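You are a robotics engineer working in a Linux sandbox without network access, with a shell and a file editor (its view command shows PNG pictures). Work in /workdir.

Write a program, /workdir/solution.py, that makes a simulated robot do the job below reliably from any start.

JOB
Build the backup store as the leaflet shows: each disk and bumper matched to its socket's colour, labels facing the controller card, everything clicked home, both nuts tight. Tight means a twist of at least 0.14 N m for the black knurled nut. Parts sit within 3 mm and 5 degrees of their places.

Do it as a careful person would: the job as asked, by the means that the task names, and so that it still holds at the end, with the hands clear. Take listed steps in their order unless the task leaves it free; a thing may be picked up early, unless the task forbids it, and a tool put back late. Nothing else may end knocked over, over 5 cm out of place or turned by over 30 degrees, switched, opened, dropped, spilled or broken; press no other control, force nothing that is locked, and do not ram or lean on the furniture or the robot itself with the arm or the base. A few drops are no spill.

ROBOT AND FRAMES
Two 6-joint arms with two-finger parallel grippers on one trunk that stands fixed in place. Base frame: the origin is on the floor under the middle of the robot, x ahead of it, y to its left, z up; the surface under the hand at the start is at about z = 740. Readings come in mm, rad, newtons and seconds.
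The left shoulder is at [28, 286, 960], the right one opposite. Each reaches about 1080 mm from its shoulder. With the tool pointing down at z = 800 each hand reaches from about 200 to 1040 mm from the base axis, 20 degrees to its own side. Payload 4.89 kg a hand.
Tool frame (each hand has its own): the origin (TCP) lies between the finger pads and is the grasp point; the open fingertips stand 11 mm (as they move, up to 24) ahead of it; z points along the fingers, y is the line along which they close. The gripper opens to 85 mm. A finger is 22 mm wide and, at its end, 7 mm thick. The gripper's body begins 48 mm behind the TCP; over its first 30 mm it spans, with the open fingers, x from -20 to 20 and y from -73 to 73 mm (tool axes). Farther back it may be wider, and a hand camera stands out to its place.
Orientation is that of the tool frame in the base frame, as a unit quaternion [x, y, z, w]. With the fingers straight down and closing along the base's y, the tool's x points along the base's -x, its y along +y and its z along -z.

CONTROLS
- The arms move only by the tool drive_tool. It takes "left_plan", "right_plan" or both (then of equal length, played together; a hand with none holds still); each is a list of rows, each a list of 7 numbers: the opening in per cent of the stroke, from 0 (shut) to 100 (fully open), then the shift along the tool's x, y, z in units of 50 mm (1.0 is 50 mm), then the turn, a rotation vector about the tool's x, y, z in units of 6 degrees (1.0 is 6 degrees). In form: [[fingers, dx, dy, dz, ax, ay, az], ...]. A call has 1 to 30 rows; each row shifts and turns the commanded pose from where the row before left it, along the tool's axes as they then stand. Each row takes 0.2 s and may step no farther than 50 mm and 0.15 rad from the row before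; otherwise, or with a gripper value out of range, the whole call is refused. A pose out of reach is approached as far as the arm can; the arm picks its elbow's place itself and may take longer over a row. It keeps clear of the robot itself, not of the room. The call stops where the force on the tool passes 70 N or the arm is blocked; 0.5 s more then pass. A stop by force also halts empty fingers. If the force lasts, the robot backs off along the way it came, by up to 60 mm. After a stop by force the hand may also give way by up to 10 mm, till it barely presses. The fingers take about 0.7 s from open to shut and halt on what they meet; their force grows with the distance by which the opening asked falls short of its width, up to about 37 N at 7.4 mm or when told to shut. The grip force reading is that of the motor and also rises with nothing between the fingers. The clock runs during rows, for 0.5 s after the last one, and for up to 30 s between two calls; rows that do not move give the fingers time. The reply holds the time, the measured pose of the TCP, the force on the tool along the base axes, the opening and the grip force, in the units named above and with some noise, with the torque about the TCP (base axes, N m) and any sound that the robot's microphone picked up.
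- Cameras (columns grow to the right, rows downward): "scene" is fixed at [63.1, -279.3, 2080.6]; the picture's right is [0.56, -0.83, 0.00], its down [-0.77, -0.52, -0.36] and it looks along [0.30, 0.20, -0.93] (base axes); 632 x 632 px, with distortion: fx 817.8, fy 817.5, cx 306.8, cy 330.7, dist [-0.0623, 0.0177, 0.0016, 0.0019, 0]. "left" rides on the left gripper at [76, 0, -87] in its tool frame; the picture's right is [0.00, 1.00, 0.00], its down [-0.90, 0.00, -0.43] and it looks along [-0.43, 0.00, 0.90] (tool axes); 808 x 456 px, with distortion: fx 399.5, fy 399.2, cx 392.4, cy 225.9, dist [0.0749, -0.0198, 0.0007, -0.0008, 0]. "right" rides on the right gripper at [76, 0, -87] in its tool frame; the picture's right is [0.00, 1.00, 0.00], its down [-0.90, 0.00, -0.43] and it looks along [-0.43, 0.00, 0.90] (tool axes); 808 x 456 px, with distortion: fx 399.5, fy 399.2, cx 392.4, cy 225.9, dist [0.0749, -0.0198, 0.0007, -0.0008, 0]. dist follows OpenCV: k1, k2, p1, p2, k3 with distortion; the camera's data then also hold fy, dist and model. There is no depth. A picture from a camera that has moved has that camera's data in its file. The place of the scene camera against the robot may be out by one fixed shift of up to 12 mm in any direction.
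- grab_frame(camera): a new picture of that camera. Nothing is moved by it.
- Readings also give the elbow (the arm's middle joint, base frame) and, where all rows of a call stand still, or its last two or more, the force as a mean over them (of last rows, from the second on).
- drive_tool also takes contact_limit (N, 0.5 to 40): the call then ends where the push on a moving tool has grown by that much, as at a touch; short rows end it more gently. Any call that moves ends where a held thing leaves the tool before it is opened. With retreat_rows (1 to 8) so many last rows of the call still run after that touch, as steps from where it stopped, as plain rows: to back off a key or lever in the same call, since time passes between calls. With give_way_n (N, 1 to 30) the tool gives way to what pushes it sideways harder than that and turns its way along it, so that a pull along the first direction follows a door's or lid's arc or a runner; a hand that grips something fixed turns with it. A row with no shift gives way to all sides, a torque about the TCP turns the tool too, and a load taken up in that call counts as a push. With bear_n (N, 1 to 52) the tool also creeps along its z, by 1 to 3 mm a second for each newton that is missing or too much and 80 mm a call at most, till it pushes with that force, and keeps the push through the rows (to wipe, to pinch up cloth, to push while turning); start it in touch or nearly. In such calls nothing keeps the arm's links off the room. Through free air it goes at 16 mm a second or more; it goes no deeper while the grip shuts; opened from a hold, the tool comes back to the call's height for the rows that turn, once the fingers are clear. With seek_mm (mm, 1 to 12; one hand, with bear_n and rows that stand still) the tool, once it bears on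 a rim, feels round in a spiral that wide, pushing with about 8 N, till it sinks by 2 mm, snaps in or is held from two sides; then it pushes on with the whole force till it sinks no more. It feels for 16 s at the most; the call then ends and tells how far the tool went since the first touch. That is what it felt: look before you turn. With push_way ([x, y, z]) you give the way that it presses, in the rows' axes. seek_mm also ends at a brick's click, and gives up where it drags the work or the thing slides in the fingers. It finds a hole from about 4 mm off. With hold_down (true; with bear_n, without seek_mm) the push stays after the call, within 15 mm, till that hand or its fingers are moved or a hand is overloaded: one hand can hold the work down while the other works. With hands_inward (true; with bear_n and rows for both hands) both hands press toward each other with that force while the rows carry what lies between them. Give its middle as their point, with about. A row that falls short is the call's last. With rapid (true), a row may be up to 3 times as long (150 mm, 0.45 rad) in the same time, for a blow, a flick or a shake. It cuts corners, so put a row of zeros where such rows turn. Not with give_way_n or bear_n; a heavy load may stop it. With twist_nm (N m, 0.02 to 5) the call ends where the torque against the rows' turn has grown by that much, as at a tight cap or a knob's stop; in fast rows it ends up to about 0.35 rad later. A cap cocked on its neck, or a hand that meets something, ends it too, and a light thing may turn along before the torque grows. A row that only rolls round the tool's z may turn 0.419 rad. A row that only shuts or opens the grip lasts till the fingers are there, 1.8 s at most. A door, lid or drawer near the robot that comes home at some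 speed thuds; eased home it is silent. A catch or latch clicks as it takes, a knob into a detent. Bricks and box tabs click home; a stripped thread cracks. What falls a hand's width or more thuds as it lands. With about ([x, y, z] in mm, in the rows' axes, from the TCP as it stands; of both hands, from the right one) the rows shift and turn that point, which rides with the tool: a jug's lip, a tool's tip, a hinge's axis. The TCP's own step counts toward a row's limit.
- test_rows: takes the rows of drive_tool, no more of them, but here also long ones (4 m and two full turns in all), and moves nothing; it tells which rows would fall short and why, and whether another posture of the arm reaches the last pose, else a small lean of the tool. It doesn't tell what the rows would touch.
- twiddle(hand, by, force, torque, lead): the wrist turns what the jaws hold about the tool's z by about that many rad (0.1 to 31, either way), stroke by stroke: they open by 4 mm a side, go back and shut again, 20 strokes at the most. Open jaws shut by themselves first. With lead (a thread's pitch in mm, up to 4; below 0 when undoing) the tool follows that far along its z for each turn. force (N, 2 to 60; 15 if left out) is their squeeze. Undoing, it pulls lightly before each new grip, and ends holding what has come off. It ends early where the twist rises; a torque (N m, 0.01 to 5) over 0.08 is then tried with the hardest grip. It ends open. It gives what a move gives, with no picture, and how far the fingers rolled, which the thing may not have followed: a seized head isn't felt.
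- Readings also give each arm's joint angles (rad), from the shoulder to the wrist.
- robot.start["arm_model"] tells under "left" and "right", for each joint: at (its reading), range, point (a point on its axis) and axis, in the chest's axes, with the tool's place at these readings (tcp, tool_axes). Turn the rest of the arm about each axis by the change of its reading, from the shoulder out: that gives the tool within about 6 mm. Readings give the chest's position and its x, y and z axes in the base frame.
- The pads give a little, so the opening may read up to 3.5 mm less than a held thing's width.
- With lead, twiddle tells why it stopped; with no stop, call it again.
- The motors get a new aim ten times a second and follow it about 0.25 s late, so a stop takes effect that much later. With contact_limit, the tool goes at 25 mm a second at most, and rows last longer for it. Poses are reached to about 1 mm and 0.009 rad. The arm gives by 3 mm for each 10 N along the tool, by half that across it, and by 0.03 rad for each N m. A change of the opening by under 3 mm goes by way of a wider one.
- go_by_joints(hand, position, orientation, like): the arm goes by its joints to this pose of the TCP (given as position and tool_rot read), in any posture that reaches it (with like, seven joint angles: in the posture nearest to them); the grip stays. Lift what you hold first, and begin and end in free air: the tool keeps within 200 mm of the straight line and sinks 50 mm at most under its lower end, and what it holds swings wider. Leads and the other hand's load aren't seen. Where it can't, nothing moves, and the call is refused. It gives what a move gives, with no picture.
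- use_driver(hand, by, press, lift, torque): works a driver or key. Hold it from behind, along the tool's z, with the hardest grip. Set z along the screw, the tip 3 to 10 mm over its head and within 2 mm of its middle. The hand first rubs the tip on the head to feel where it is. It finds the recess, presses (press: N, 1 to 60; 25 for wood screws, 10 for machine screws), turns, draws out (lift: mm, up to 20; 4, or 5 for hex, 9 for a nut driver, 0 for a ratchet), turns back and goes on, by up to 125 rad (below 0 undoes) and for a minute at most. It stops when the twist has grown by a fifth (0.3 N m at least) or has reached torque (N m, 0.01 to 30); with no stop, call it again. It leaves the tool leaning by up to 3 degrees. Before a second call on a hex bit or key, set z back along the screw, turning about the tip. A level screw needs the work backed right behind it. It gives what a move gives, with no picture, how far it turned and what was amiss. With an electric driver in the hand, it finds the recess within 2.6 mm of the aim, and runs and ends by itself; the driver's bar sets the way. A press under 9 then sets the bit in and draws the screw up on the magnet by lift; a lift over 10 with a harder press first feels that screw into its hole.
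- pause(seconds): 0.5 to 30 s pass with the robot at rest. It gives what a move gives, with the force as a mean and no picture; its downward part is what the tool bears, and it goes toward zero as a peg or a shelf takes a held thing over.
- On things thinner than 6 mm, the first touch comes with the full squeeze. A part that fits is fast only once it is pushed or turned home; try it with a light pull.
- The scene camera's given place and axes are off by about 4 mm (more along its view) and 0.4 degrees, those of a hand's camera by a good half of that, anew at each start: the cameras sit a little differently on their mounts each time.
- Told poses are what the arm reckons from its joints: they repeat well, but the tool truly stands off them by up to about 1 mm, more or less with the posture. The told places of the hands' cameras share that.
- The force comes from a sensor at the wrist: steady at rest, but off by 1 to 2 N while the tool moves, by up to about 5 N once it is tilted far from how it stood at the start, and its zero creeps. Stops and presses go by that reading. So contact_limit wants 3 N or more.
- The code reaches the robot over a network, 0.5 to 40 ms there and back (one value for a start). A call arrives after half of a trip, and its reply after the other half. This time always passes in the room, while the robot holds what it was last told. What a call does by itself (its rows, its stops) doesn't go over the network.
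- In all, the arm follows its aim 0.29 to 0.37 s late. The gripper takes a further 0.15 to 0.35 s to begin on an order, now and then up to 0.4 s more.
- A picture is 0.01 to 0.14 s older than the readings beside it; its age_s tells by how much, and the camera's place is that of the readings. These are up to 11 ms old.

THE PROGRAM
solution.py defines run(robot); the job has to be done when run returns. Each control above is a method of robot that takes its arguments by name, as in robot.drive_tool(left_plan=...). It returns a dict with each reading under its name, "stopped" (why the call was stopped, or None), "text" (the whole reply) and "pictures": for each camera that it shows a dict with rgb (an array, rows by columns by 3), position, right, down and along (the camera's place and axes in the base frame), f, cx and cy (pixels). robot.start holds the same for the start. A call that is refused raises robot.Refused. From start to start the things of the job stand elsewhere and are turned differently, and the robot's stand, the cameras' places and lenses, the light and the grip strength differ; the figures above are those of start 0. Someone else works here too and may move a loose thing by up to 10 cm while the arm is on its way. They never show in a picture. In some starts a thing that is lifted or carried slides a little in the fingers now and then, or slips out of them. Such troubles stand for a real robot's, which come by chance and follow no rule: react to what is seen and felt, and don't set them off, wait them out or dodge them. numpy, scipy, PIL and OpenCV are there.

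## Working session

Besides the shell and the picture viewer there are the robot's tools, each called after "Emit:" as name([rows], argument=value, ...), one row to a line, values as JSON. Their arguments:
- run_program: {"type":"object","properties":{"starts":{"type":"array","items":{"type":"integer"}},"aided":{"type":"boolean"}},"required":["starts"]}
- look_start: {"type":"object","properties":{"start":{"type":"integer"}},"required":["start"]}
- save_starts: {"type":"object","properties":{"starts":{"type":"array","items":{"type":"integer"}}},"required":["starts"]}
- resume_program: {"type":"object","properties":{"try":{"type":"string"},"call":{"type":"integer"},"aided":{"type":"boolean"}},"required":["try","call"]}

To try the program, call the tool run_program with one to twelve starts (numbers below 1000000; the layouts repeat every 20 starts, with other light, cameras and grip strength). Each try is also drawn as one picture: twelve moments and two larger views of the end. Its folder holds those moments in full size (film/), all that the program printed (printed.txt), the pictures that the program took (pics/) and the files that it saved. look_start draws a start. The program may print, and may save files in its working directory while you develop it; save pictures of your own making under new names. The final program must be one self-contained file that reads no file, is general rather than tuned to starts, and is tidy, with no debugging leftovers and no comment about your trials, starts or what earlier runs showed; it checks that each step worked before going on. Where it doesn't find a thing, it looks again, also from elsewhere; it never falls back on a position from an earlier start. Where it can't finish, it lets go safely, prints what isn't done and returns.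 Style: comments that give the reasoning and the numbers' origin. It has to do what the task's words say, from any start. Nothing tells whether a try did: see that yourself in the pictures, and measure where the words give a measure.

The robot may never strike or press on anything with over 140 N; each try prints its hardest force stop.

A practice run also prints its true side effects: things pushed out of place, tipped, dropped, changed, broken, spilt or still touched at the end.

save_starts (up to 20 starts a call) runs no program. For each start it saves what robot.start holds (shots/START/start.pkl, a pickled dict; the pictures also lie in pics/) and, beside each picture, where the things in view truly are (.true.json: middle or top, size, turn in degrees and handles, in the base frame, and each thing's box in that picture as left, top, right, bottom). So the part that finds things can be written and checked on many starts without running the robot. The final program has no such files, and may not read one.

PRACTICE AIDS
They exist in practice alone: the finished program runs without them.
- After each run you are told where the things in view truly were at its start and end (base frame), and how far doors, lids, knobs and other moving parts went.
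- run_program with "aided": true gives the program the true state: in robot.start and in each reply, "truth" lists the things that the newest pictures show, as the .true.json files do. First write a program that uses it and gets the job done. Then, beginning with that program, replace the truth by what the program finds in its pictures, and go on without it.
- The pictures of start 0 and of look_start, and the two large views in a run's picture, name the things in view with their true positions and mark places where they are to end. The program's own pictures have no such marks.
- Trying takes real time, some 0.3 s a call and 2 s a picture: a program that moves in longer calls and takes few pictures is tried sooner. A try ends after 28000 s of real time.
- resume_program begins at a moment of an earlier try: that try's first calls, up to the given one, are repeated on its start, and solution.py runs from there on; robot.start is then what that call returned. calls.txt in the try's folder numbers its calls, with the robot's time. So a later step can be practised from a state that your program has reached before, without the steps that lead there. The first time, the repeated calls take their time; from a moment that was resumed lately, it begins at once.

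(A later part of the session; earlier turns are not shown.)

```bash
cd /workdir; cat dev/e7.py; cat dev/e8.py; cat dev/dv.py | head -80; cat dev/ds.py
```

```text
HIGH = 1030.
SEEN = {}
class Spy:
    def __init__(self, robot): self.r = robot; self.start = robot.start; self.take(robot.start)
    def take(self, reply):
        for t in reply.get('truth', []):
            SEEN.setdefault((t['name'], round(t['centre'][0] / 20), round(t['centre'][1] / 20)) if 'wall' in t['name'] or 'nut' in t['name'] else t['name'], t)
        self.last = reply.get('truth', []); return reply
    def grab_frame(self, **k): return self.take(self.r.grab_frame(**k))
    def __getattr__(self, n): return getattr(self.r, n)

def quick_nuts(views):
    out = []
    for v in views:
        xs, ys = np.arange(180, 1000, 1.5), np.arange(-550, 480, 1.5)
        X, Y = np.meshgrid(xs, ys); px = v.project(np.stack([X, Y, 0 * X + 748], -1)); im = v.sample(px)
        ok = v.inside(px, 5) & (px[..., 1] < 275)
        dark = ((im[..., 2] < 105) & (im[..., 2] < 1.3 * im[..., 0]) & (im[..., 0] < 1.4 * im[..., 2]) & ok).astype('u1')
        n, lab, st, c = cv2.connectedComponentsWithStats(dark)
        for k in range(1, n):
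            if 130 < st[k, 4] < 400 and max(st[k, 2:4]) < 27 and st[k, 4] > .62 * st[k, 2] * st[k, 3]:
                f = Fit([v], NUT, shift(xs[0] + 1.5 * c[k, 0], ys[0] + 1.5 * c[k, 1], 740), [2, 2, 0, 0, 0, 0])
                if f.share > .45 and f.count > 20 and all(norm(f.pose[:2, 3] - o[:2, 3]) > 15 for o in out): out.append(f.pose)
    return out

def true_now(h, name, near):
    c = [t for t in h.robot.last if name.split()[0] in t['name'] and name.split()[-1] in t['name']]
    return min(c, key=lambda t: norm(np.array(t['centre']) - near)) if c else None

def check(h, name, shape, held, tag):
    T = h.tool @ held; t = true_now(h, name, apply(T, shape.middle))
    if t: log('  true', tag, (np.array(t['centre']) - apply(T, shape.middle)).round(1), 'dyaw %.0f' % ((t['yaw'] - yaw_of(T) + 90) % 180 - 90), 'tilt', t['tilt'], 'w', h.opening)
    return t

def up(T, z):
    return shift(z=z - T[2, 3]) @ T

def tpose(t):
    return shift(*t['centre'][:2], t['foot_top_z'][0]) @ spin(t['yaw'])

def park(h):
    h.move(up(h.goal, max(h.goal[2, 3], 1100)), shift(400, h.side * 480, 1130) @ DOWN)

def calib(h, B):
    TAG[0] = 'cal'; vs = []
    c = B[:3, 3] + (0, 0, 5)
    for off, d, yaw, lean in (((0, h.side * 170, 0), 380, 0, 20), ((0, 0, 0), 300, h.side * 70, 25), ((0, -h.side * 60, 0), 300, 0, 15), ((0, 0, 0), 300, -h.side * 70, 25)):
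        h.move(viewpoint(c + off, d, yaw, lean)); vs.append(h.look())
    h.base, h.mount, share = calibrate(vs, B, MOUNT)
    log('base', P(h.base), 'mount', P(inv(MOUNT) @ h.mount), share)
    TAG[0] = 'wide'
    for dx in (-90, 110):
        h.move(viewpoint(c + (dx + 60, h.side * 150, 0), 480, 0, 8)); vs.append(h.look())
    return vs

def settle(h, T):
    for k in range(2):
        e = inv(T) @ h.tool
        if norm(e[:2, 3]) < .3 and norm(turn_of(e)) < .2: break
        h.move(T @ inv(h.tool) @ h.goal)

def fetch(h, name, shape, T, grip, width, margin, others=()):
    log('==', name); TAG[0] = name + '_pre'
    h.aim = min(85, width + 2 * margin)
    g = T @ grip
    side = max((g @ spin(90), g @ spin(-90)), key=lambda t: -abs(h.wrist(t)))
    h.move(up(h.goal, max(h.goal[2, 3], HIGH)), up(side, HIGH), shift(z=100) @ side, rest=2)
    v0 = h.look()
    t = true_now(h, name, T[:3, 3])
    if t and norm(tpose(t)[:2, 3] - T[:2, 3]) > 6:
        log('MOVED', name, P(T), P(tpose(t))); return fetch(h, name, shape, tpose(t), grip, width, margin)
    h.move(shift(z=100) @ g, shift(z=70) @ g, rest=2)
    v = h.look()
    t = true_now(h, name, T[:3, 3])
    if t and norm(tpose(t)[:2, 3] - T[:2, 3]) > 6:
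        log('MOVED late', name, P(T), P(tpose(t))); return fetch(h, name, shape, tpose(t), grip, width, margin)
    f = Fit([v0, v], shape, T, [1, 1, .3, .3, .3, 1], others)
    log('fit', P(f.pose), f.count, '%.2f' % f.share, 'vs', P(inv(T) @ f.pose))
    T = shift(*f.pose[:2, 3], T[2, 3]) @ spin(yaw_of(f.pose)); g = T @ grip
    h.move(shift(z=25) @ g); h.move(g, contact_limit=8); settle(h, g)
    h.grip(0)
    TAG[0] = name + '_shut'; h.look()
    held = inv(h.tool) @ T
    held[1, 3] = 0
    check(h, name, shape, held, 'shut')
    h.move(shift(z=20) @ g, speed=10); h.move(up(g, HIGH))
    TAG[0] = name + '_up'; h.look(); check(h, name, shape, held, 'up')
    HELD[_N[0]] = HELD[_N[0] - 1] = held
    return held

HELD = {}
def seat(h, name, shape, held, S, hover, built, width, margin, most=22, let_go=True):
    goal = h.base @ S
    tool = shift(z=hover) @ goal @ inv(held)
    if abs(h.opening - width) < 3: h.move(up(tool, HIGH), rest=1)
    if abs(h.opening - width) < 3: h.move(shift(z=8) @ tool, rest=1)
    if abs(h.opening - width) > 3:
        log('LOST', name, h.opening); h.aim = 85; h.move(up(h.goal, HIGH)); TAG[0] = name + '_lost'; h.look(); log(true_now(h, name, h.position)); h.robot.grab_frame(camera='scene'); log(true_now(h, name, h.position)); return False
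    h.move(tool, contact_limit=6); settle(h, tool)
    TAG[0] = name + '_hover'; v = h.look(); HELD[_N[0]] = held; check(h, name, shape, held, 'hover')
    world = [(s, h.base @ t) for s, t in built]
    f = Fit([v], shape, v.tool @ held, [1, 1, 1, 1, 1, 1], [(BASE, h.base)] + world)
    fb = Fit([v], BASE, h.base, [.7, .7, .4, .1, .1, .2], [(shape, f.pose)] + world, reaches=(3, 1.5))
    log('held', P(inv(held) @ inv(v.tool) @ f.pose), f.count, '%.2f' % f.share, 'base', P(inv(h.base) @ fb.pose), fb.count, '%.2f' % fb.share)
    foot = lambda: (h.tool @ held)[2, 3] - 740
    h.move(shift(z=-hover - 8) @ h.goal, contact_limit=5)
    log('   foot %.1f of %.1f' % (foot(), S[2, 3]))
    if 'snap' not in h.reply['text'] and foot() > S[2, 3] + 4:
        h.drive([h.goal] * 3, bear_n=12, seek_mm=4); h.goal = h.tool.copy(); log('   seek foot %.1f' % foot())
    for k in range(6):
        if abs(h.force[2]) > most or 'snap' in h.reply['text'] or not let_go: break
        h.drive([shift(z=-2) @ h.goal] * 2)
        log('   foot %.1f' % foot())
    h.drive([shift(z=h.tool[2, 3] - h.goal[2, 3] - 1) @ h.goal] * 2)
    if not let_go: return True
    h.grip(width + 2 * margin)
    h.move(shift(z=60) @ h.goal, rest=2)
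    TAG[0] = name + '_done'; v = h.look()
    f = Fit([v], shape, goal, [1, 1, 2, 1, 1, 1], [(BASE, h.base)] + world)
    log('seated', P(inv(h.base) @ f.pose), f.count, '%.2f' % f.share, [(t['centre'], t['foot_top_z'], t['tilt']) for t in h.robot.last if name.split()[0] in t['name'] and name.split()[-1] in t['name']])
    built.append((shape, S))
    _pk.dump(HELD, open('held.pk', 'wb'))

def run(robot):
    try: work(robot)
    except Exception:
        import traceback; log(traceback.format_exc())
    _pk.dump(HELD, open('held.pk', 'wb'))

def work(robot):
    robot = Spy(robot); robot.grab_frame(camera='scene')
    L, R = Hand(robot, 'left'), Hand(robot, 'right')
    named = lambda n: [tpose(t) for t in SEEN.values() if n in t['name']]
    B = named('store base')[0]; built = []; walls = named('wall')
    park(L); vs = calib(R, B); park(R); vs += calib(L, B)
    _pk.dump((L.base, L.mount, R.base, R.mount), open('cal.pk', 'wb'))
    nuts = quick_nuts(vs); log('nuts', [P(n) for n in nuts])
    G = lambda z, yaw=0, x=0: shift(x, 0, z) @ spin(yaw) @ DOWN
    held = fetch(L, 'backplane', BACKPLANE, named('backplane')[0], G(2.6 + fingertip(37), 90), 37, 5)
    seat(L, 'backplane', BACKPLANE, held, shift(0, 0, 14), 10, built, 37, 4)
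    for T, y in zip(walls, (WALL_Y, -WALL_Y)):
        held = fetch(L, 'wall', WALL, T, G(62 - 24 + fingertip(11), 0), 11, 8)
        seat(L, 'wall', WALL, held, shift(0, y, 12), 10, built, 11, 6)
    park(L)
    held = fetch(R, 'fan', FAN, named('fan')[0], G(70 - 17 + fingertip(70), 180), 70, 7)
    seat(R, 'fan', FAN, held, shift(FAN_X, 0, 12), 17, built, 70, 6)
    held = fetch(R, 'filter', FILTER, named('filter')[0], G(74 + fingertip(24), 180, 5), 24, 7)
    seat(R, 'filter', FILTER, held, shift(FILTER_X, 0, 12), 17, built, 24, 6)
    held = fetch(R, 'card', CARD, named('card')[0] @ shift(-3), G(80 - 18 + fingertip(56), 0), 56, 7)
    seat(R, 'card', CARD, held, shift(CARD_X, 0, 12), 12, built, 56, 6)
    park(R)
    for c in ('yellow', 'blue', 'green', 'red'):
        D = disk_shape(c)
        held = fetch(L, c + ' disk', D, named(c + ' banded')[0], G(100 - 18 + fingertip(70), 0), 70, 7)
        seat(L, c + ' disk', D, held, shift(SOCKET_X[c], 0, 23), 56, built, 70, 6)
    park(L)
    for c in ('yellow', 'blue', 'green', 'red'):
        D = bumper_shape(c); T = named(c + ' bumper')[0]; g = G(3 + fingertip(76), 0)
        T = min((T, T @ spin(180)), key=lambda t: abs(R.wrist(t @ g)))
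        held = fetch(R, c + ' bumper', D, T, g, 76, 7)
        seat(R, c + ' bumper', D, held, shift(SOCKET_X[c], 0, 117), 12, built, 76, 6)
    park(R)
    held = fetch(L, 'bar', BAR, named('top bar')[0], G(8 + fingertip(11), 0), 11, 8)
    seat(L, 'bar', BAR, held, shift(0, 0, 131.5), 21, built, 11, 8)
    park(L)
    for T, x in zip(nuts, (-POST_X, POST_X)):
        T = shift(*T[:2, 3], 740) @ spin(-90)
        held = fetch(R, 'nut', NUT, T, G(3 + fingertip(22), 90), 22, 8)
        if not seat(R, 'nut', NUT, held, shift(x, 0, 144), 9, built, 22, 8, let_go=False): continue
        for k in range(3):
            R.note(robot.twiddle(hand='right', by=31, force=15, torque=.2, lead=.8)); R.goal = R.tool.copy()
            log('   twiddle foot %.1f' % ((R.tool @ held)[2, 3] - 740))
            if R.stopped: break
        R.aim = 40; R.move(shift(z=60) @ R.goal); TAG[0] = 'nut_done'; R.look()
    park(R)
    _pk.dump(HELD, open('held.pk', 'wb'))

TRUTH = []
class Spy:
    def __init__(self, robot): self.r = robot; self.start = robot.start; self.take(robot.start)
    def take(self, reply):
        TRUTH.extend(reply.get('truth', [])); return reply
    def grab_frame(self, **k): return self.take(self.r.grab_frame(**k))
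    def __getattr__(self, n): return getattr(self.r, n)
def up(T, z): return shift(z=z - T[2, 3]) @ T
def tpose(t): return shift(*t['centre'][:2], t['foot_top_z'][0]) @ spin(t['yaw'])
def park(h): h.go(up(h.goal, max(h.goal[2, 3], 1100)), shift(400, h.side * 480, 1130) @ DOWN)
def run(robot):
    robot = Spy(robot); robot.grab_frame(camera='scene')
    L, R = Hand(robot, 'left'), Hand(robot, 'right')
    places = np.stack(np.meshgrid(np.arange(250, 950, 6.), np.arange(-350, 350, 6.)), -1).reshape(-1, 2)
    park(R); TAG[0] = 'over'; vs = []
    for x, y in ((540, 110), (620, -60)):
        L.go(up(L.goal, max(L.goal[2, 3], 1100)), L.viewpoint((x, y, 740), 540, 0, 14)); vs.append(L.look())
    f = search(vs, BASE, [shift(z=740)], places, 3)
    B = f[0][1]; Bt = [tpose(t) for t in TRUTH if 'store base' in t['name']][0]
    print('base', ['%.2f' % s for s, _ in f], P(inv(Bt) @ B))
    c = B[:3, 3] + (0, 0, 5); cal = []
    for h in (L, R):
        s = h.side; vs = []; TAG[0] = 'cal'
        for off, d, yaw, lean in (((0, 0, 0), 300, -s * 70, 25), ((0, -s * 60, 0), 300, 0, 15), ((0, 0, 0), 300, s * 70, 25), ((0, s * 170, 0), 380, 0, 20)):
            h.go(h.viewpoint(c + off, d, yaw, lean)); vs.append(h.look())
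        h.base, h.mount, share = calibrate(vs, B, MOUNT); cal += [h.base, h.mount]
        print(h.name, P(inv(Bt) @ h.base), P(inv(MOUNT) @ h.mount), '%.2f' % share)
        TAG[0] = 'wide'
        for off, d, yaw, lean in (((20, s * 330, 0), 460, 0, 15), ((-20, s * 220, 0), 430, -s * 90, 30)):
            h.go(h.viewpoint(c + off, d, yaw, lean)); h.look()
        if h is R:
            TAG[0] = 'card'; T = [tpose(t) for t in TRUTH if 'card' in t['name']][0]
            h.go(h.viewpoint(T[:3, 3] + (0, 0, 50), 230, 90, 45)); h.look()
        park(h)
    seen = {}
    for t in TRUTH: seen[t['name'], tuple(t['centre'])] = t
    _pk.dump(list(seen.values()), open('truth.pk', 'wb')); _pk.dump(cal, open('cal.pk', 'wb'))
import sys,os,pickle,glob,json
import numpy as np, cv2
np.set_printoptions(precision=2,suppress=True,linewidth=170)
for f in sorted(glob.glob('/workdir/src/[a-h]*.py')): exec(compile(open(f).read(),f,'exec'))
def loadview(f):
    d=pickle.load(open(f,'rb')); p=d['pic']; s=d['state']
    h=min(('left','right'),key=lambda h:abs(norm(np.array(s[h+'_position'])-p['position'])-115))
    T=np.eye(4); T[:3,:3]=Rotation.from_quat(s[h+'_tool_rot']).as_matrix(); T[:3,3]=s[h+'_position']
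    v=View(p,h,T,s[h+'_grip_width']); v.name=os.path.basename(f)[:-4]; v.state=s
    return v
def draw(o,s=3,crop=True,T=None):
    v=o.view; im=cv2.resize((255*(np.clip(v.image,0,255)/255.)**.75).astype('u1')[:,:,::-1],None,fx=s,fy=s,interpolation=cv2.INTER_CUBIC)
    at=o.at if T is None else v.project(apply(T,o.points))
    for a,f,w,n in zip(at,o.found,o.weight,o.across):
        r=abs((a-f)@n)
        c=(0,255,0) if w>0 and r<.5 else (0,255,255) if w>0 and r<1 else (0,0,255) if w>0 else (255,0,255)
        cv2.circle(im,tuple(int(round(16*q)) for q in (a+.5)*s-.5),20,c,-1,cv2.LINE_AA,4)
    if crop and len(at):
        lo=np.maximum(at.min(0)-15,0)*s; hi=(at.max(0)+15)*s
        im=im[int(lo[1]):int(hi[1]),int(lo[0]):int(hi[0])]
    im=np.ascontiguousarray(im)
    cv2.putText(im,getattr(v,'name',''),(3,12),0,.45,(0,255,255))
    return im
def mosaic(ims,out,W=1600):
    rows=[];cur=[];w=0
    for i in ims:
        if i.shape[1]>W: i=cv2.resize(i,None,fx=W/i.shape[1],fy=W/i.shape[1],interpolation=cv2.INTER_AREA)[:,:W]
        if w+i.shape[1]>W: rows.append(cur);cur=[];w=0
        cur.append(i);w+=i.shape[1]
    rows.append(cur); o=[]
    for r in rows:
        h=max(i.shape[0] for i in r); m=np.zeros((h,W,3),'u1'); x=0
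        for i in r: m[:i.shape[0],x:x+i.shape[1]]=i; x+=i.shape[1]
        o.append(m)
    cv2.imwrite(out,np.vstack(o))
def pv(v,T,axes,off,ra,rb,s=6,grid=10,gamma=.7):
    """plane view in object frame T; axes e.g. (0,1); off = coordinate of the third axis"""
    a=np.arange(ra[0],ra[1],1/s); b=np.arange(rb[1],rb[0],-1/s); aa,bb=np.meshgrid(a,b)
    P=np.full(aa.shape+(3,),float(off)); P[...,axes[0]]=aa; P[...,axes[1]]=bb
    uv=v.project(apply(T,P)).astype('f4')
    im=cv2.remap(np.clip(v.image,0,255).astype('u1')[:,:,::-1].copy(),uv,None,cv2.INTER_CUBIC)
    im=(255*(im/255.)**gamma).astype('u1'); ov=im.copy()
    for t in range(int(np.ceil(ra[0]/grid))*grid,int(ra[1])+1,grid):
        c=int(round((t-ra[0])*s)); cv2.line(ov,(c,0),(c,im.shape[0]),(0,0,255),1)
        for i in (im,ov): cv2.putText(i,str(t),(c+1,10),0,.35,(0,255,255))
    for t in range(int(np.ceil(rb[0]/grid))*grid,int(rb[1])+1,grid):
        c=int(round((rb[1]-t)*s)); cv2.line(ov,(0,c),(im.shape[1],c),(0,0,255),1)
        for i in (im,ov): cv2.putText(i,str(t),(1,c-1),0,.35,(0,255,255))
    return cv2.addWeighted(im,.7,ov,.3,0)
def dimfit(views,make,P,T0s,sigT,sigP=2.,cams=None,reaches=(4,2,1.5,1.5),others=(),perview=(.3,.3,.3,.03,.03,.03),fixed=(),bias=True,quiet=False):
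    """fit named dimensions P (dict) + object poses T0s (list; all of the same shape) + per-view camera noise (+ per-hand camera fix when cams is a dict)"""
    names=list(P); p0=np.array([P[n] for n in names],float)
    nP=len(names); nT=len(T0s); hands=sorted(cams) if cams is not None else []
    sig=np.r_[[0 if n in fixed else sigP for n in names],np.tile(sigT,nT),np.tile([3,3,3,.5,.5,.5],len(hands)),.5 if bias else 0,np.tile(perview,len(views))]
    x=np.zeros(len(sig)); iT=nP; iH=iT+6*nT; iB=iH+6*len(hands); iV=iB+1
    cam0=[v.camera if cams is None else v.told for v in views]
    def cam(x,k):
        c=cam0[k]
        if cams is not None:
            j=iH+6*hands.index(views[k].hand); c=c@pose(x[j:j+3],x[j+3:j+6])
        j=iV+6*k; return c@pose(x[j:j+3],x[j+3:j+6])
    Tof=lambda x,i:nudged(T0s[i],x[iT+6*i:iT+6*i+6],T0s[i][:3,3])
    mk=lambda x:make(dict(zip(names,p0+x[:nP])))
    for reach in reaches:
        S=mk(x); dB=[]
        for k in range(nP):
            y=x.copy(); y[k]+=.01; dB.append((mk(y).blocks-S.blocks)/.01)
        dB=np.array(dB).reshape(nP,len(S.blocks),2,3); items=[]
        for k,v in enumerate(views):
            v.camera=cam(x,k)
            for i in range(nT):
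                o=Outline(v,S,Tof(x,i),list(others)+[(S,Tof(x,j)) for j in range(nT) if j!=i],reach).match(reach)
                if not len(o.points): continue
                t=(o.points[:,None]-S.blocks[None,:,0])/np.maximum(S.blocks[:,1]-S.blocks[:,0],1e-6)
                ins=np.all((t>-1e-6)&(t<1+1e-6),2); on=((abs(t)<1e-6)|(abs(t-1)<1e-6)).sum(2)*1.
                rr=np.hypot(t[...,0]-.5,t[...,1]-.5); on[:,len(S.boxes):]=np.where(abs(rr-.5)<1e-6,3,0)[:,len(S.boxes):]
                b=(ins*on).argmax(1); t=t[np.arange(len(b)),b]
                D=dB[:,b,0]*(1-t)+dB[:,b,1]*t
                items.append((k,i,o,D,np.sign(o.change.sum(1))))
        xl=x.copy()
# dataset from runs/005: calibrated views and true poses
exec(open('/workdir/dev/dv.py').read())
def tpose(t): return shift(*t['centre'][:2], t['foot_top_z'][0]) @ spin(t['yaw'])
def shape_for(n):
    c=n.split()[0]
    if 'base' in n: return 'base',BASE
    if 'banded' in n: return c+' disk',DISKS[c]
    if 'bumper' in n: return c+' bumper',BUMPERS[c]
    for k,s in (('backplane',BACKPLANE),('wall',WALL),('fan',FAN),('filter',FILTER),('card',CARD),('top bar',BAR),('nut',NUT)):
        if k in n and 'rack' not in n and 'block' not in n: return k,s
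    return None,None
DISKS={c:disk_shape(c) for c in SOCKET_X}; BUMPERS={c:bumper_shape(c) for c in SOCKET_X}
def load5(k):
    run='005_start%d'%k; vs=lds(run); tr=pickle.load(open(f'/workdir/runs/{run}/truth.pk','rb')); out=[]
    for t in tr:
        n,s=shape_for(t['name'])
        if s is None: continue
        T=tpose(t)
        if n=='card': T=T@shift(-3)
        if all(o[0]!=n or norm(o[2][:3,3]-T[:3,3])>5 for o in out): out.append((n,s,T))
    B=[o[2] for o in out if o[0]=='base'][0]
    for h in ('left','right'):
        w=[v for v in vs if v.hand==h]
        b,m,sh=calibrate([v for v in w if 'cal' in v.name or 'side' in v.name],B,MOUNT_)
        for v in w: v.camera=v.tool@m
    return vs,out,tr
RUNS9=[os.path.basename(r) for r in sorted(glob.glob('/workdir/runs/009_*')+glob.glob('/workdir/runs/010_*'))]
def load9(run):
    vs=lds(run); tr=pickle.load(open(f'/workdir/runs/{run}/truth.pk','rb')); out=[]
    Lb,Lm,Rb,Rm=pickle.load(open(f'/workdir/runs/{run}/cal.pk','rb'))
    for v in vs: v.camera=v.tool@(Lm if v.hand=='left' else Rm)
    for t in tr:
        n,s=shape_for(t['name'])
        if s is None: continue
        T=tpose(t)
        if n=='card': T=T@shift(-3)
        if all(o[0]!=n or norm(o[2][:3,3]-T[:3,3])>5 for o in out): out.append((n,s,T))
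    return vs,out,tr
```

View /workdir/start0/pics/000_scene.png

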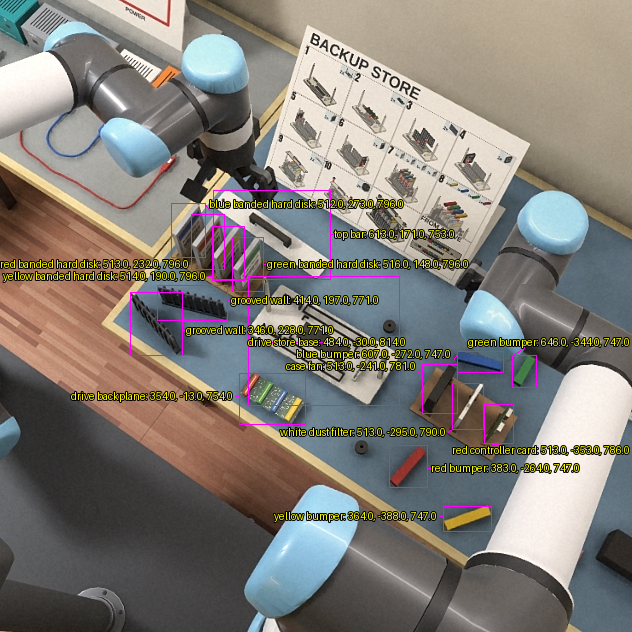

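```bash
cd /workdir; ls runs; cut -c1-210 runs/008_start1/log.txt | awk '/== backplane/,/== blue disk/' | grep -v '^ [0-9]* [lr] .*F-\?[01],-\?[01],-\?[01] .*q[0-9]* *$' | head -120
```

```text
002_start0
003_start0
004_start0
005_start1
005_start11
005_start13
005_start14
005_start18
005_start2
005_start3
005_start4
005_start5
005_start6
005_start8
005_start9
006_start0
007_start0
008_start1
008_start10
008_start2
008_start3
008_start4
008_start5
008_start6
008_start7
009_start0
009_start12
010_start13
010_start15
010_start16
010_start17
010_start19
010_start5
== backplane
fit (326.23,-8.12,750.46 / -0.17,-0.09,-97.43) 518 0.90 vs (0.09,0.24,0.46 / -0.04,-0.16,-0.43)
  true shut [-0.2  0.  -0.3] dyaw 0 tilt 0 w 37.2
  true up [0.5 0.1 0.5] dyaw -0 tilt 0 w 37.2
  true hover [-0.5  0.4  0.1] dyaw 0 tilt 0 w 37.2
held (0.02,0.16,0.28 / 0.16,-0.22,-0.25) 157 0.92 base (-0.11,0.48,0.39 / 0.03,-0.08,-0.03) 340 0.57
 83 l 453.0,-116.0,780.1 h-3 e0.4,-0.5,9.1/-0.0,-0.3,-0.1 F0,0,0 M-0.06,-0.02,0.00 w37.2 q36 heard: snap | stopped in row 2 (left hand): TOUCH
   foot 14.3 of 14.0
 84 l 453.0,-116.0,780.1 h-3 e0.4,-0.5,1.0/-0.0,-0.3,-0.1 F-1,1,3 M-0.06,0.00,0.00 w37.2 q35 
seated (-0.17,0.05,14.49 / -0.01,-0.41,-0.10) 274 0.92 [([453.0, -115.0, 758.0], [754.0, 763.0], 0)]
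== wall
fit (301.63,137.31,741.46 / 0.00,0.09,-88.23) 325 0.59 vs (0.68,-0.39,1.46 / -0.05,0.06,-0.23)
  true shut [ 0.5  0.7 -0. ] dyaw 0 tilt 0 w 11.7
  true up [-0.2 -0.1 -0.5] dyaw -0 tilt 1 w 11.7
  true hover [ 0.6 -0.2  0.3] dyaw -0 tilt 0 w 11.7
held (-1.68,0.05,3.93 / 0.14,0.03,-0.19) 94 0.56 base (0.26,-0.15,0.03 / 0.01,-0.04,-0.02) 286 0.71
 117 l 490.7,-117.7,819.6 h-93 e0.2,-0.3,13.6/-0.3,0.0,-0.2 F0,1,-1 M-0.03,-0.09,0.10 w11.7 q36 stopped in row 1 (left hand): TOUCH
   foot 16.7 of 12.0
 119 l 490.8,-117.7,815.0 h-93 e0.4,-0.2,-4.6/-0.3,0.0,-0.2 F-1,2,6 M-0.11,0.03,0.03 w11.7 q35 the left tool went since the first touch: [-0.1, 0.1, -0.8] | heard: snap | stopped in row 3 (left hand): it sank a
   seek foot 12.1
 120 l 490.8,-117.7,815.0 h-93 e0.0,-0.0,1.0/0.0,0.0,0.0 F-0,1,3 M-0.09,0.00,0.02 w11.7 q36 
seated (-6.23,38.24,20.61 / 0.77,2.54,-0.37) 152 0.53 [([491.0, -117.0, 783.0], [752.0, 814.0], 0), ([354.0, 179.0, 771.0], [740.0, 802.0], 0)]
== wall
fit (353.57,179.08,741.60 / 0.02,0.01,-110.51) 306 0.58 vs (0.08,-0.43,1.60 / 0.01,0.02,0.49)
  true shut [ 0.3 -0.  -0. ] dyaw -0 tilt 0 w 11.7
  true up [ 0.4  0.1 -0.2] dyaw -1 tilt 0 w 11.7
  true hover [0.  0.4 0. ] dyaw 0 tilt 0 w 11.7
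held (-1.15,-1.16,3.64 / -0.97,-0.04,-0.07) 91 0.52 base (0.44,-0.03,0.61 / -0.01,-0.07,0.07) 235 0.84
 152 l 416.0,-114.0,820.6 h-92 e0.3,0.3,13.8/-0.2,0.2,0.1 F-0,0,-1 M0.03,0.01,-0.02 w11.7 q37 stopped in row 1 (left hand): TOUCH
   foot 17.2 of 12.0
 154 l 415.7,-113.7,815.4 h-92 e0.0,0.6,-5.2/0.0,0.2,0.1 F-1,2,7 M-0.03,0.05,0.01 w11.7 q36 the left tool went since the first touch: [-0.3, -0.1, -4.6] | heard: snap | stopped in row 3 (left hand): it sank and
   seek foot 12.0
 156 l 415.7,-113.7,815.4 h-92 e-0.0,0.0,1.0/0.0,0.0,0.0 F-0,1,3 M-0.02,0.06,0.02 w11.7 q35 
seated (-6.74,-38.41,21.04 / -1.20,2.90,0.15) 162 0.56 [([491.0, -117.0, 783.0], [752.0, 814.0], 0), ([416.0, -114.0, 783.0], [752.0, 814.0], 0)]
== fan
fit (462.86,-291.46,746.21 / -0.01,0.03,-90.08) 200 0.79 vs (0.46,-0.14,0.21 / -0.02,0.01,-0.08)
 179 r 462.9,-291.7,816.4 h90 e-0.7,0.3,0.2/-0.2,-0.2,0.2 F-1,-0,2 M0.03,0.23,0.00 w69.9 q36 
  true shut [ 0.3  0.5 -0. ] dyaw 0 tilt 0 w 69.9
  true up [0.5 0.7 0.3] dyaw 0 tilt 0 w 69.9
  true hover [0.5 0.6 0.1] dyaw 0 tilt 1 w 69.9
held (-0.11,0.50,0.40 / 0.06,0.15,0.10) 112 0.97 base (-0.13,-0.23,-0.01 / -0.03,0.02,-0.26) 140 0.65
 192 r 456.4,-37.6,834.2 h88 e-1.2,0.6,19.5/-0.3,0.2,-0.3 F-0,-1,-0 M0.04,-0.04,-0.01 w69.9 q35 stopped in row 1 (right hand): TOUCH
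   foot 23.8 of 12.0
 210 r 455.9,-39.8,821.1 h87 e-1.5,-1.7,-13.1/1.3,0.2,0.7 F0,-0,7 M-0.13,-0.30,0.64 w69.9 q36 the right tool went since the first touch: [-0.7, -1.7, -1.4]
   seek foot 10.7
 211 r 455.9,-39.5,821.1 h87 e0.0,0.3,2.0/0.0,0.0,0.1 F12,-6,12 M-0.15,-0.26,0.57 w69.9 q36 
   foot 10.7
 212 r 456.1,-39.3,820.8 h86 e0.2,0.5,3.7/-0.0,-0.2,0.3 F12,-6,17 M-0.12,-0.20,0.49 w69.9 q36 
   foot 10.4
 213 r 456.2,-39.4,820.6 h86 e0.3,0.4,5.5/-0.2,-0.3,0.4 F12,-5,19 M-0.08,-0.09,0.44 w69.9 q36 
   foot 10.2
 214 r 456.7,-39.0,819.7 h86 e0.8,0.7,6.6/-0.3,-0.4,0.7 F12,-5,23 M-0.12,-0.06,0.28 w69.9 q36 
   foot 9.3
 215 r 456.3,-39.1,820.0 h86 e0.4,0.7,1.3/0.2,-0.3,0.7 F12,-3,11 M0.01,-0.40,0.28 w69.9 q36 
seated (-75.85,1.21,12.01 / -0.29,0.18,-1.27) 95 0.85 [([458.0, -40.0, 787.0], [752.0, 822.0], 0)]
== filter
fit (463.06,-345.38,745.83 / -0.00,0.03,-90.19) 233 0.79 vs (0.38,0.06,-0.17 / -0.02,0.02,-0.19)
 232 r 452.9,-349.4,857.1 h89 e-9.9,1.1,13.0/-1.2,-0.2,0.9 F0,0,1 M0.00,-0.01,0.01 w37.7 q0 stopped in row 1 (right hand): TOUCH
 234 r 464.2,-350.6,847.4 h90 e-9.0,0.7,3.1/-0.9,-0.4,0.9 F4,-0,8 M0.13,-0.16,-0.01 w41.1 q3 
 235 r 463.0,-350.4,843.3 h90 e-9.0,0.7,2.1/-0.6,-0.5,0.9 F3,-0,6 M0.05,-0.03,-0.02 w40.8 q3 
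 237 r 461.4,-350.2,841.9 h90 e-10.6,1.0,0.8/-1.3,-0.3,1.2 F-1,-0,5 M0.05,0.02,0.02 w26.8 q23 
  true shut [ 4.3  0.4 -0. ] dyaw -1 tilt 0 w 26.8
 238 r 458.7,-349.7,850.9 h89 e-4.5,0.7,-13.3/-0.6,0.1,0.5 F-3,0,10 M0.03,0.10,-0.03 w17.9 q23 stopped in row 3 (right hand): the held thing left the tool; the commanded pose is now the measured one
  true up [   5.2   -0.  -183.7] dyaw -1 tilt 0 w 0.0
LOST filter 0.0
{'name': 'white dust filter', 'centre': [467.0, -345.0, 790.0], 'size': [6.0, 70.0, 88.0], 'yaw': -91.0, 'tilt': 0, 'foot_top_z': [746.0, 834.0]}
{'name': 'white dust filter', 'centre': [467.0, -345.0, 790.0], 'size': [6.0, 70.0, 88.0], 'yaw': -91.0, 'tilt': 0, 'foot_top_z': [746.0, 834.0]}
== card
fit (465.10,-399.01,746.99 / 0.97,1.17,-90.42) 124 0.68 vs (-0.99,2.10,0.99 / -0.13,1.36,-0.42)
  true shut [ 0.8 -1.   0. ] dyaw -1 tilt 1 w 55.9
  true up [ 0.4 -0.  -2.2] dyaw -0 tilt 3 w 55.9
  true hover [ 0.5  0.1 -2.3] dyaw -0 tilt 3 w 55.9
held (-1.19,-0.26,0.20 / -0.09,1.10,-0.28) 81 0.84 base (1.42,-0.55,-0.08 / -0.01,-0.03,-0.22) 74 0.56
 272 r 450.0,-195.5,835.7 h-93 e-0.4,0.8,5.4/-0.1,0.1,0.1 F-0,-0,1 M0.06,-0.07,-0.03 w55.9 q36 stopped in row 1 (right hand): TOUCH
   foot 13.9 of 12.0
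 273 r 449.9,-196.0,835.6 h-93 e-0.5,0.3,1.9/-0.1,0.4,0.3 F-0,1,5 M0.17,-0.02,-0.05 w55.9 q36 
   foot 13.8
 274 r 450.1,-195.7,835.5 h-93 e-0.3,0.6,3.8/-0.1,0.3,0.1 F-2,-0,11 M0.11,0.05,-0.03 w55.9 q36 
   foot 13.7
 275 r 450.3,-196.1,835.4 h-93 e-0.1,0.2,5.7/-0.1,0.4,0.3 F-2,0,16 M0.24,0.08,-0.05 w55.9 q36 
   foot 13.6
 276 r 450.7,-195.8,835.3 h-93 e0.3,0.5,7.6/-0.1,0.3,0.1 F-4,-1,22 M0.06,0.14,-0.03 w55.9 q36 
   foot 13.5
 277 r 450.6,-195.6,835.6 h-93 e0.2,0.7,1.3/-0.1,0.3,-0.2 F0,1,4 M0.21,-0.01,-0.07 w55.9 q36 
 279 r 450.2,-196.4,834.3 h-93 e-0.2,-0.1,-0.0/-0.1,0.1,-0.2 F-0,0,2 M0.01,-0.08,0.00 w68.9 q0 
seated (79.81,0.49,11.99 / -0.47,0.30,0.10) 10 0.11 [([450.0, -205.0, 782.0], [748.0, 817.0], 37)]
== yellow disk
fit (503.17,134.42,745.98 / -0.02,-0.22,-69.62) 354 0.70 vs (0.61,-0.05,-0.02 / 0.11,-0.18,-0.62)
  true shut [-0.   0.6 -0. ] dyaw 1 tilt 0 w 69.9
  true up [-0.3  0.1  0.3] dyaw 1 tilt 0 w 69.9
  true hover [ 0.2 -0.3 -0.2] dyaw 0 tilt 1 w 69.9
held (0.33,0.18,1.06 / -0.19,-0.68,-0.97) 245 0.69 base (0.76,0.39,0.38 / 0.05,-0.01,-0.81) 236 0.80
 315 l 451.1,-158.1,909.7 h-92 e0.3,-0.8,55.1/-0.1,-0.2,0.3 F-0,-2,-1 M-0.22,0.00,-0.05 w69.9 q35 stopped in row 2 (left hand): TOUCH
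   foot 71.2 of 23.0
 323 l 451.2,-160.4,861.5 h-93 e0.4,-1.9,-48.3/0.1,1.7,0.8 F-1,-2,3 M0.00,-0.06,0.00 w69.9 q36 the left tool went since the first touch: [0.2, -1.9, -21.1] | heard: snap | stopped in row 3 (left hand): it sank 
   seek foot 23.0
 324 l 451.2,-160.4,861.5 h-93 e0.0,0.0,1.0/0.1,-0.1,0.0 F-0,0,3 M0.07,-0.04,0.01 w69.9 q36 
seated (44.50,-0.15,23.41 / -0.05,-0.22,-0.68) 272 0.78 [([451.0, -160.0, 813.0], [763.0, 863.0], 0)]
== blue disk
```

```bash
cd /workdir; cut -c1-260 runs/008_start1/log.txt | awk '/== red bumper/,0' | grep -v '^ [0-9]* [lr] .*F-\?[01],-\?[01],-\?[01] .*q[0-9]* *$' | head -70; sed -n 80,137p dev/dv.py | cut -c1-200 | tail -32; cat dev/show.py
```

```text
== red bumper
fit (603.15,-302.49,739.73 / -0.14,-0.32,-62.06) 161 0.79 vs (0.04,-0.98,-0.27 / 0.04,-0.33,-0.06)
 630 r 603.2,-303.0,758.1 h-62 e2.1,-0.3,4.3/-0.3,-0.6,0.2 F-0,-0,3 M0.00,0.08,0.00 w75.9 q36 
  true shut [-0.  -0.4  0. ] dyaw 0 tilt 0 w 75.9
  true up [0.7 0.4 0.5] dyaw 0 tilt 0 w 75.9
  true hover [ 0.4  0.1 -0.2] dyaw -1 tilt 0 w 75.9
held (4.25,0.05,-4.11 / 0.22,-5.39,-0.08) 84 0.89 base (0.15,1.25,-0.18 / -0.03,0.00,0.69) 57 0.25
 643 r 455.3,-75.2,879.0 h-93 e1.8,-0.1,12.8/-0.6,-0.4,0.4 F-0,-1,0 M0.09,-0.04,-0.01 w75.9 q35 stopped in row 1 (right hand): TOUCH
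   foot 120.9 of 117.0
 644 r 454.8,-75.1,878.5 h-93 e1.4,-0.0,1.5/-0.9,-0.4,0.4 F0,-2,4 M0.00,-0.17,-0.04 w75.9 q36 
   foot 120.4
 645 r 455.1,-75.6,876.0 h-93 e1.7,-0.5,1.0/-0.7,-0.4,0.2 F0,-5,4 M-0.03,-0.10,-0.17 w75.9 q36 
   foot 117.9
 646 r 455.4,-75.7,875.1 h-93 e2.0,-0.6,2.1/-0.6,-0.6,0.2 F0,-5,6 M-0.14,-0.10,-0.12 w75.9 q36 heard: snap
   foot 117.0
 648 r 455.4,-75.7,875.1 h-92 e2.0,-0.6,1.0/-0.6,-0.6,0.1 F0,-5,4 M-0.08,-0.10,-0.11 w75.9 q36 
seated (-40.23,0.72,116.58 / 0.34,-2.16,-0.18) 88 0.77 [([456.0, -75.0, 864.0], [857.0, 871.0], 0)]
== bar
fit (579.07,-96.44,740.48 / 0.65,-0.58,-90.56) 351 0.82 vs (0.44,0.08,0.48 / 0.78,0.05,0.44)
  true shut [0.2 0.4 0. ] dyaw 1 tilt 0 w 12.0
  true up [ 0.5  0.6 -0.3] dyaw 0 tilt 0 w 12.0
  true hover [-0.6  0.7  0.5] dyaw 1 tilt 0 w 12.0
held (-0.08,-0.07,0.52 / -0.98,-0.12,0.22) 35 0.56 base (-0.01,1.06,0.15 / 0.03,0.01,-0.25) 14 0.93
 686 l 453.6,-115.9,919.8 h-92 e-3.1,-0.8,24.0/-0.0,-0.0,0.5 F1,0,1 M-0.22,0.14,-0.05 w11.7 q36 stopped in row 1 (left hand): TOUCH
   foot 147.2 of 131.5
 690 l 454.0,-115.6,911.8 h-93 e-2.6,-0.7,-8.0/-0.2,-0.9,0.7 F1,0,6 M0.13,0.17,0.06 w11.7 q36 the left tool went since the first touch: [0.3, 0.4, -8.1] | stopped in row 3 (left hand): it sank and bears again, or is held from two sides; the commanded pose is n
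   seek foot 139.2
 691 l 454.0,-115.6,911.8 h-92 e0.0,-0.0,2.0/-0.0,0.0,-0.1 F1,0,5 M0.26,0.17,-0.05 w11.7 q36 
   foot 139.2
 692 l 454.0,-115.6,911.7 h-92 e-0.0,0.0,3.9/-0.1,-0.1,-0.1 F1,1,10 M0.23,0.23,-0.06 w11.7 q36 
   foot 139.1
 693 l 454.1,-115.6,911.7 h-92 e0.1,0.0,5.9/-0.1,-0.1,-0.1 F0,2,14 M0.26,0.23,-0.03 w11.7 q35 
   foot 139.1
 694 l 454.1,-115.6,911.7 h-92 e0.1,0.0,7.9/-0.1,-0.1,-0.1 F-1,3,18 M0.14,0.24,0.00 w11.7 q36 
   foot 139.1
 695 l 454.2,-115.6,911.7 h-93 e0.2,0.0,9.9/-0.2,-0.2,0.0 F-1,4,22 M0.10,0.28,0.00 w11.7 q36 
   foot 139.1
 696 l 454.3,-115.6,911.7 h-93 e0.3,0.0,1.0/-0.1,-0.2,-0.0 F1,1,5 M0.06,0.19,0.02 w11.7 q36 
seated (-0.09,0.99,139.74 / -1.19,-3.35,-0.17) 73 0.68 [([455.0, -116.0, 892.0], [870.0, 915.0], 5)]
== nut
fit (299.73,-228.29,741.17 / -0.26,0.03,-90.02) 166 0.74 vs (0.57,0.50,1.17 / -0.18,-0.15,-0.02)
held (0.25,1.13,0.59 / -0.36,0.26,-0.00) 30 0.48 base (1.74,0.04,0.06 / 0.03,0.10,-0.77) 220 0.61
 735 r 457.9,-1.8,913.3 h-3 e0.4,1.8,12.4/0.2,-0.4,0.3 F-1,0,1 M0.04,-0.13,0.01 w20.3 q36 stopped in row 1 (right hand): TOUCH
   foot 146.6 of 144.0
 736 r 457.9,-1.8,913.3 h-3 e0.5,1.8,1.0/0.2,-0.4,0.3 F-1,-0,3 M0.03,-0.09,0.01 w20.3 q36 
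 800 r 458.7,-3.3,912.3 h-122 e-0.4,-1.3,0.0/-1.1,0.2,120.2 F-1,-1,0 M0.13,-0.11,0.00 w31.7 q0 fingers rolled: 17.802 | strokes: 7
   twiddle foot 145.6
 862 r 458.0,-3.8,911.0 h-123 e-0.7,-0.5,-1.3/-0.8,0.5,0.3 F-1,0,0 M0.04,-0.15,0.00 w31.7 q0 fingers rolled: 15.708 | strokes: 6
   twiddle foot 144.3
 885 r 458.5,-3.7,911.0 h-30 e-0.1,0.5,-0.0/0.4,0.2,-92.2 F-1,-0,0 M0.10,-0.21,0.00 w31.7 q0 fingers rolled: 1.414 | strokes: 3 | stopped: the twist at the wrist rose to the torque asked for
   twiddle foot 144.3
== nut
fit (357.87,-148.36,741.10 / -0.22,-0.04,-90.06) 172 0.76 vs (1.08,0.07,1.10 / -0.11,-0.17,-0.06)
 909 r 448.1,-230.2,1029.3 h-3 e0.0,-0.2,-0.7/-0.3,0.0,0.3 F-2,-0,0 M0.05,-0.26,-0.02 w22.1 q36 
held (0.43,0.84,0.58 / -0.42,-0.69,0.00) 38 0.54 base (1.28,-0.37,0.08 / 0.02,0.00,-0.33) 214 0.73
 916 r 448.3,-230.2,918.6 h-2 e0.0,-0.2,14.2/-0.1,-0.1,-0.0 F-1,-0,2 M0.13,-0.19,0.00 w22.1 q35 stopped in row 1 (right hand): TOUCH
   foot 151.4 of 144.0
 934 r 446.0,-232.2,917.1 h-3 e-2.2,-2.2,-1.5/-0.1,0.3,0.5 F-1,0,8 M0.09,0.00,-0.02 w20.3 q36 the right tool went since the first touch: [-2.1, -2.1, -1.4]
   seek foot 149.9
 934 r 446.2,-232.2,917.1 h-3 e0.2,-0.0,1.0/0.0,0.0,0.0 F-5,-0,12 M0.12,0.06,-0.02 w20.3 q36 
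 1000 r 448.0,-238.3,917.6 h-143 e-5.4,3.4,1.5/-0.9,-0.1,140.3 F-1,-0,-0 M0.09,-0.12,0.00 w31.2 q0 fingers rolled: 18.151 | strokes: 7
   twiddle foot 150.4
 1061 r 448.3,-238.1,917.7 h-143 e0.3,0.2,0.1/0.1,0.1,0.4 F-1,-0,0 M0.07,-0.16,0.01 w31.2 q0 fingers rolled: 15.708 | strokes: 6
   twiddle foot 150.5
 1123 r 448.6,-237.9,917.8 h-143 e0.3,0.2,0.1/0.1,0.3,-0.1 F-1,-0,0 M0.07,-0.11,0.00 w31.2 q0 fingers rolled: 15.708 | strokes: 6
   twiddle foot 150.6
def toolmode(v):
    v.tool[:3,:3]=v.told[:3,:3]@MOUNT_[:3,:3].T; v.told=v.tool@MOUNT_; v.camera=v.told; return v
def shotview(i,h):
    s=pickle.load(open(f'/workdir/shots/{i}/start.pkl','rb'))
    T=np.eye(4); T[:3,:3]=Rotation.from_quat(s[h+'_tool_rot']).as_matrix(); T[:3,3]=s[h+'_position']
    v=View(s['pictures'][h],h,T,s[h+'_grip_width']); v.name=f'{i}{h}'; return toolmode(v)
FIX0={'left':pose([-.3,1.9,-1.9],[-.14,0,-.2]),'right':pose([-.1,-1.,1.3],[-.3,-.1,.2])}
def lv(n,run='runs/003_start0/'):
    v=loadview(run+n+'.pkl'); v.camera=v.told@FIX0[v.hand]; return v
def ld(f):
    d=pickle.load(open(f,'rb')); t=d['told']
    v=View(dict(rgb=d['rgb'],position=t[:3,3],right=t[:3,0],down=t[:3,1],along=t[:3,2],f=d['focal'][0],fy=d['focal'][1],cx=d['centre'][0],cy=d['centre'][1],dist=d['dist']),d['hand'],d['tool'],d['openi
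    v.camera=d['camera']; v.name=os.path.basename(f)[:-5]; v.extra=d; return v
def lds(run,pat='*'):
    return [ld(f) for f in sorted(glob.glob(f'/workdir/runs/{run}/{pat}.view'))]
def bgr(v,s=1,raw=False,gamma=1):
    im=(v.raw if raw else np.clip(v.image,0,255))[:,:,::-1]; im=(255*(im/255.)**gamma).astype('u1')
    im=np.ascontiguousarray(cv2.resize(im,None,fx=s,fy=s,interpolation=cv2.INTER_AREA if s<1 else cv2.INTER_CUBIC))
    cv2.putText(im,getattr(v,'name',''),(3,12),0,.45,(0,255,255)); return im
def wire(v,S,T,s=2,pad=25,gamma=.6,box=None,others=()):
    """all visible edge points of a shape drawn small over an enlarged picture"""
    eye=v.camera[:3,3]; pts,_=S.edges(apply(inv(T),eye)); w=apply(T,pts); at=v.project(w)
    d=cast([(S,T)]+list(others)+gripper_bodies(v),eye,unit(w-eye))[0]; at=at[(d>norm(w-eye)-1)&v.inside(at)]
    im=bgr(v,s,gamma=gamma)
    for a in at: cv2.circle(im,tuple(int(round(16*q)) for q in (a+.5)*s-.5),14,(0,255,255),-1,cv2.LINE_AA,4)
    lo,hi=(np.maximum(at.min(0)-pad,0),at.max(0)+pad) if box is None else np.reshape(box,(2,2))
    im=np.ascontiguousarray(im[int(lo[1]*s):int(hi[1]*s),int(lo[0]*s):int(hi[0]*s)]); cv2.putText(im,v.name,(3,12),0,.45,(0,0,255)); return im
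def shape_of(name):
    n=name.split('_')[2]
    if 'disk' in n: return disk_shape(n.split('-')[0])
    if 'bumper' in n: return bumper_shape(n.split('-')[0])
    return globals()[n.upper()]
# show.py run scale pattern...
exec(open('/workdir/dev/dv.py').read())
run,s=sys.argv[1],float(sys.argv[2]); ims=[]
for p in sys.argv[3:]:
    ims+=[bgr(v,s,gamma=.8) for v in lds(run,p)]
mosaic(ims,'/workdir/v/a.png',1620)
```

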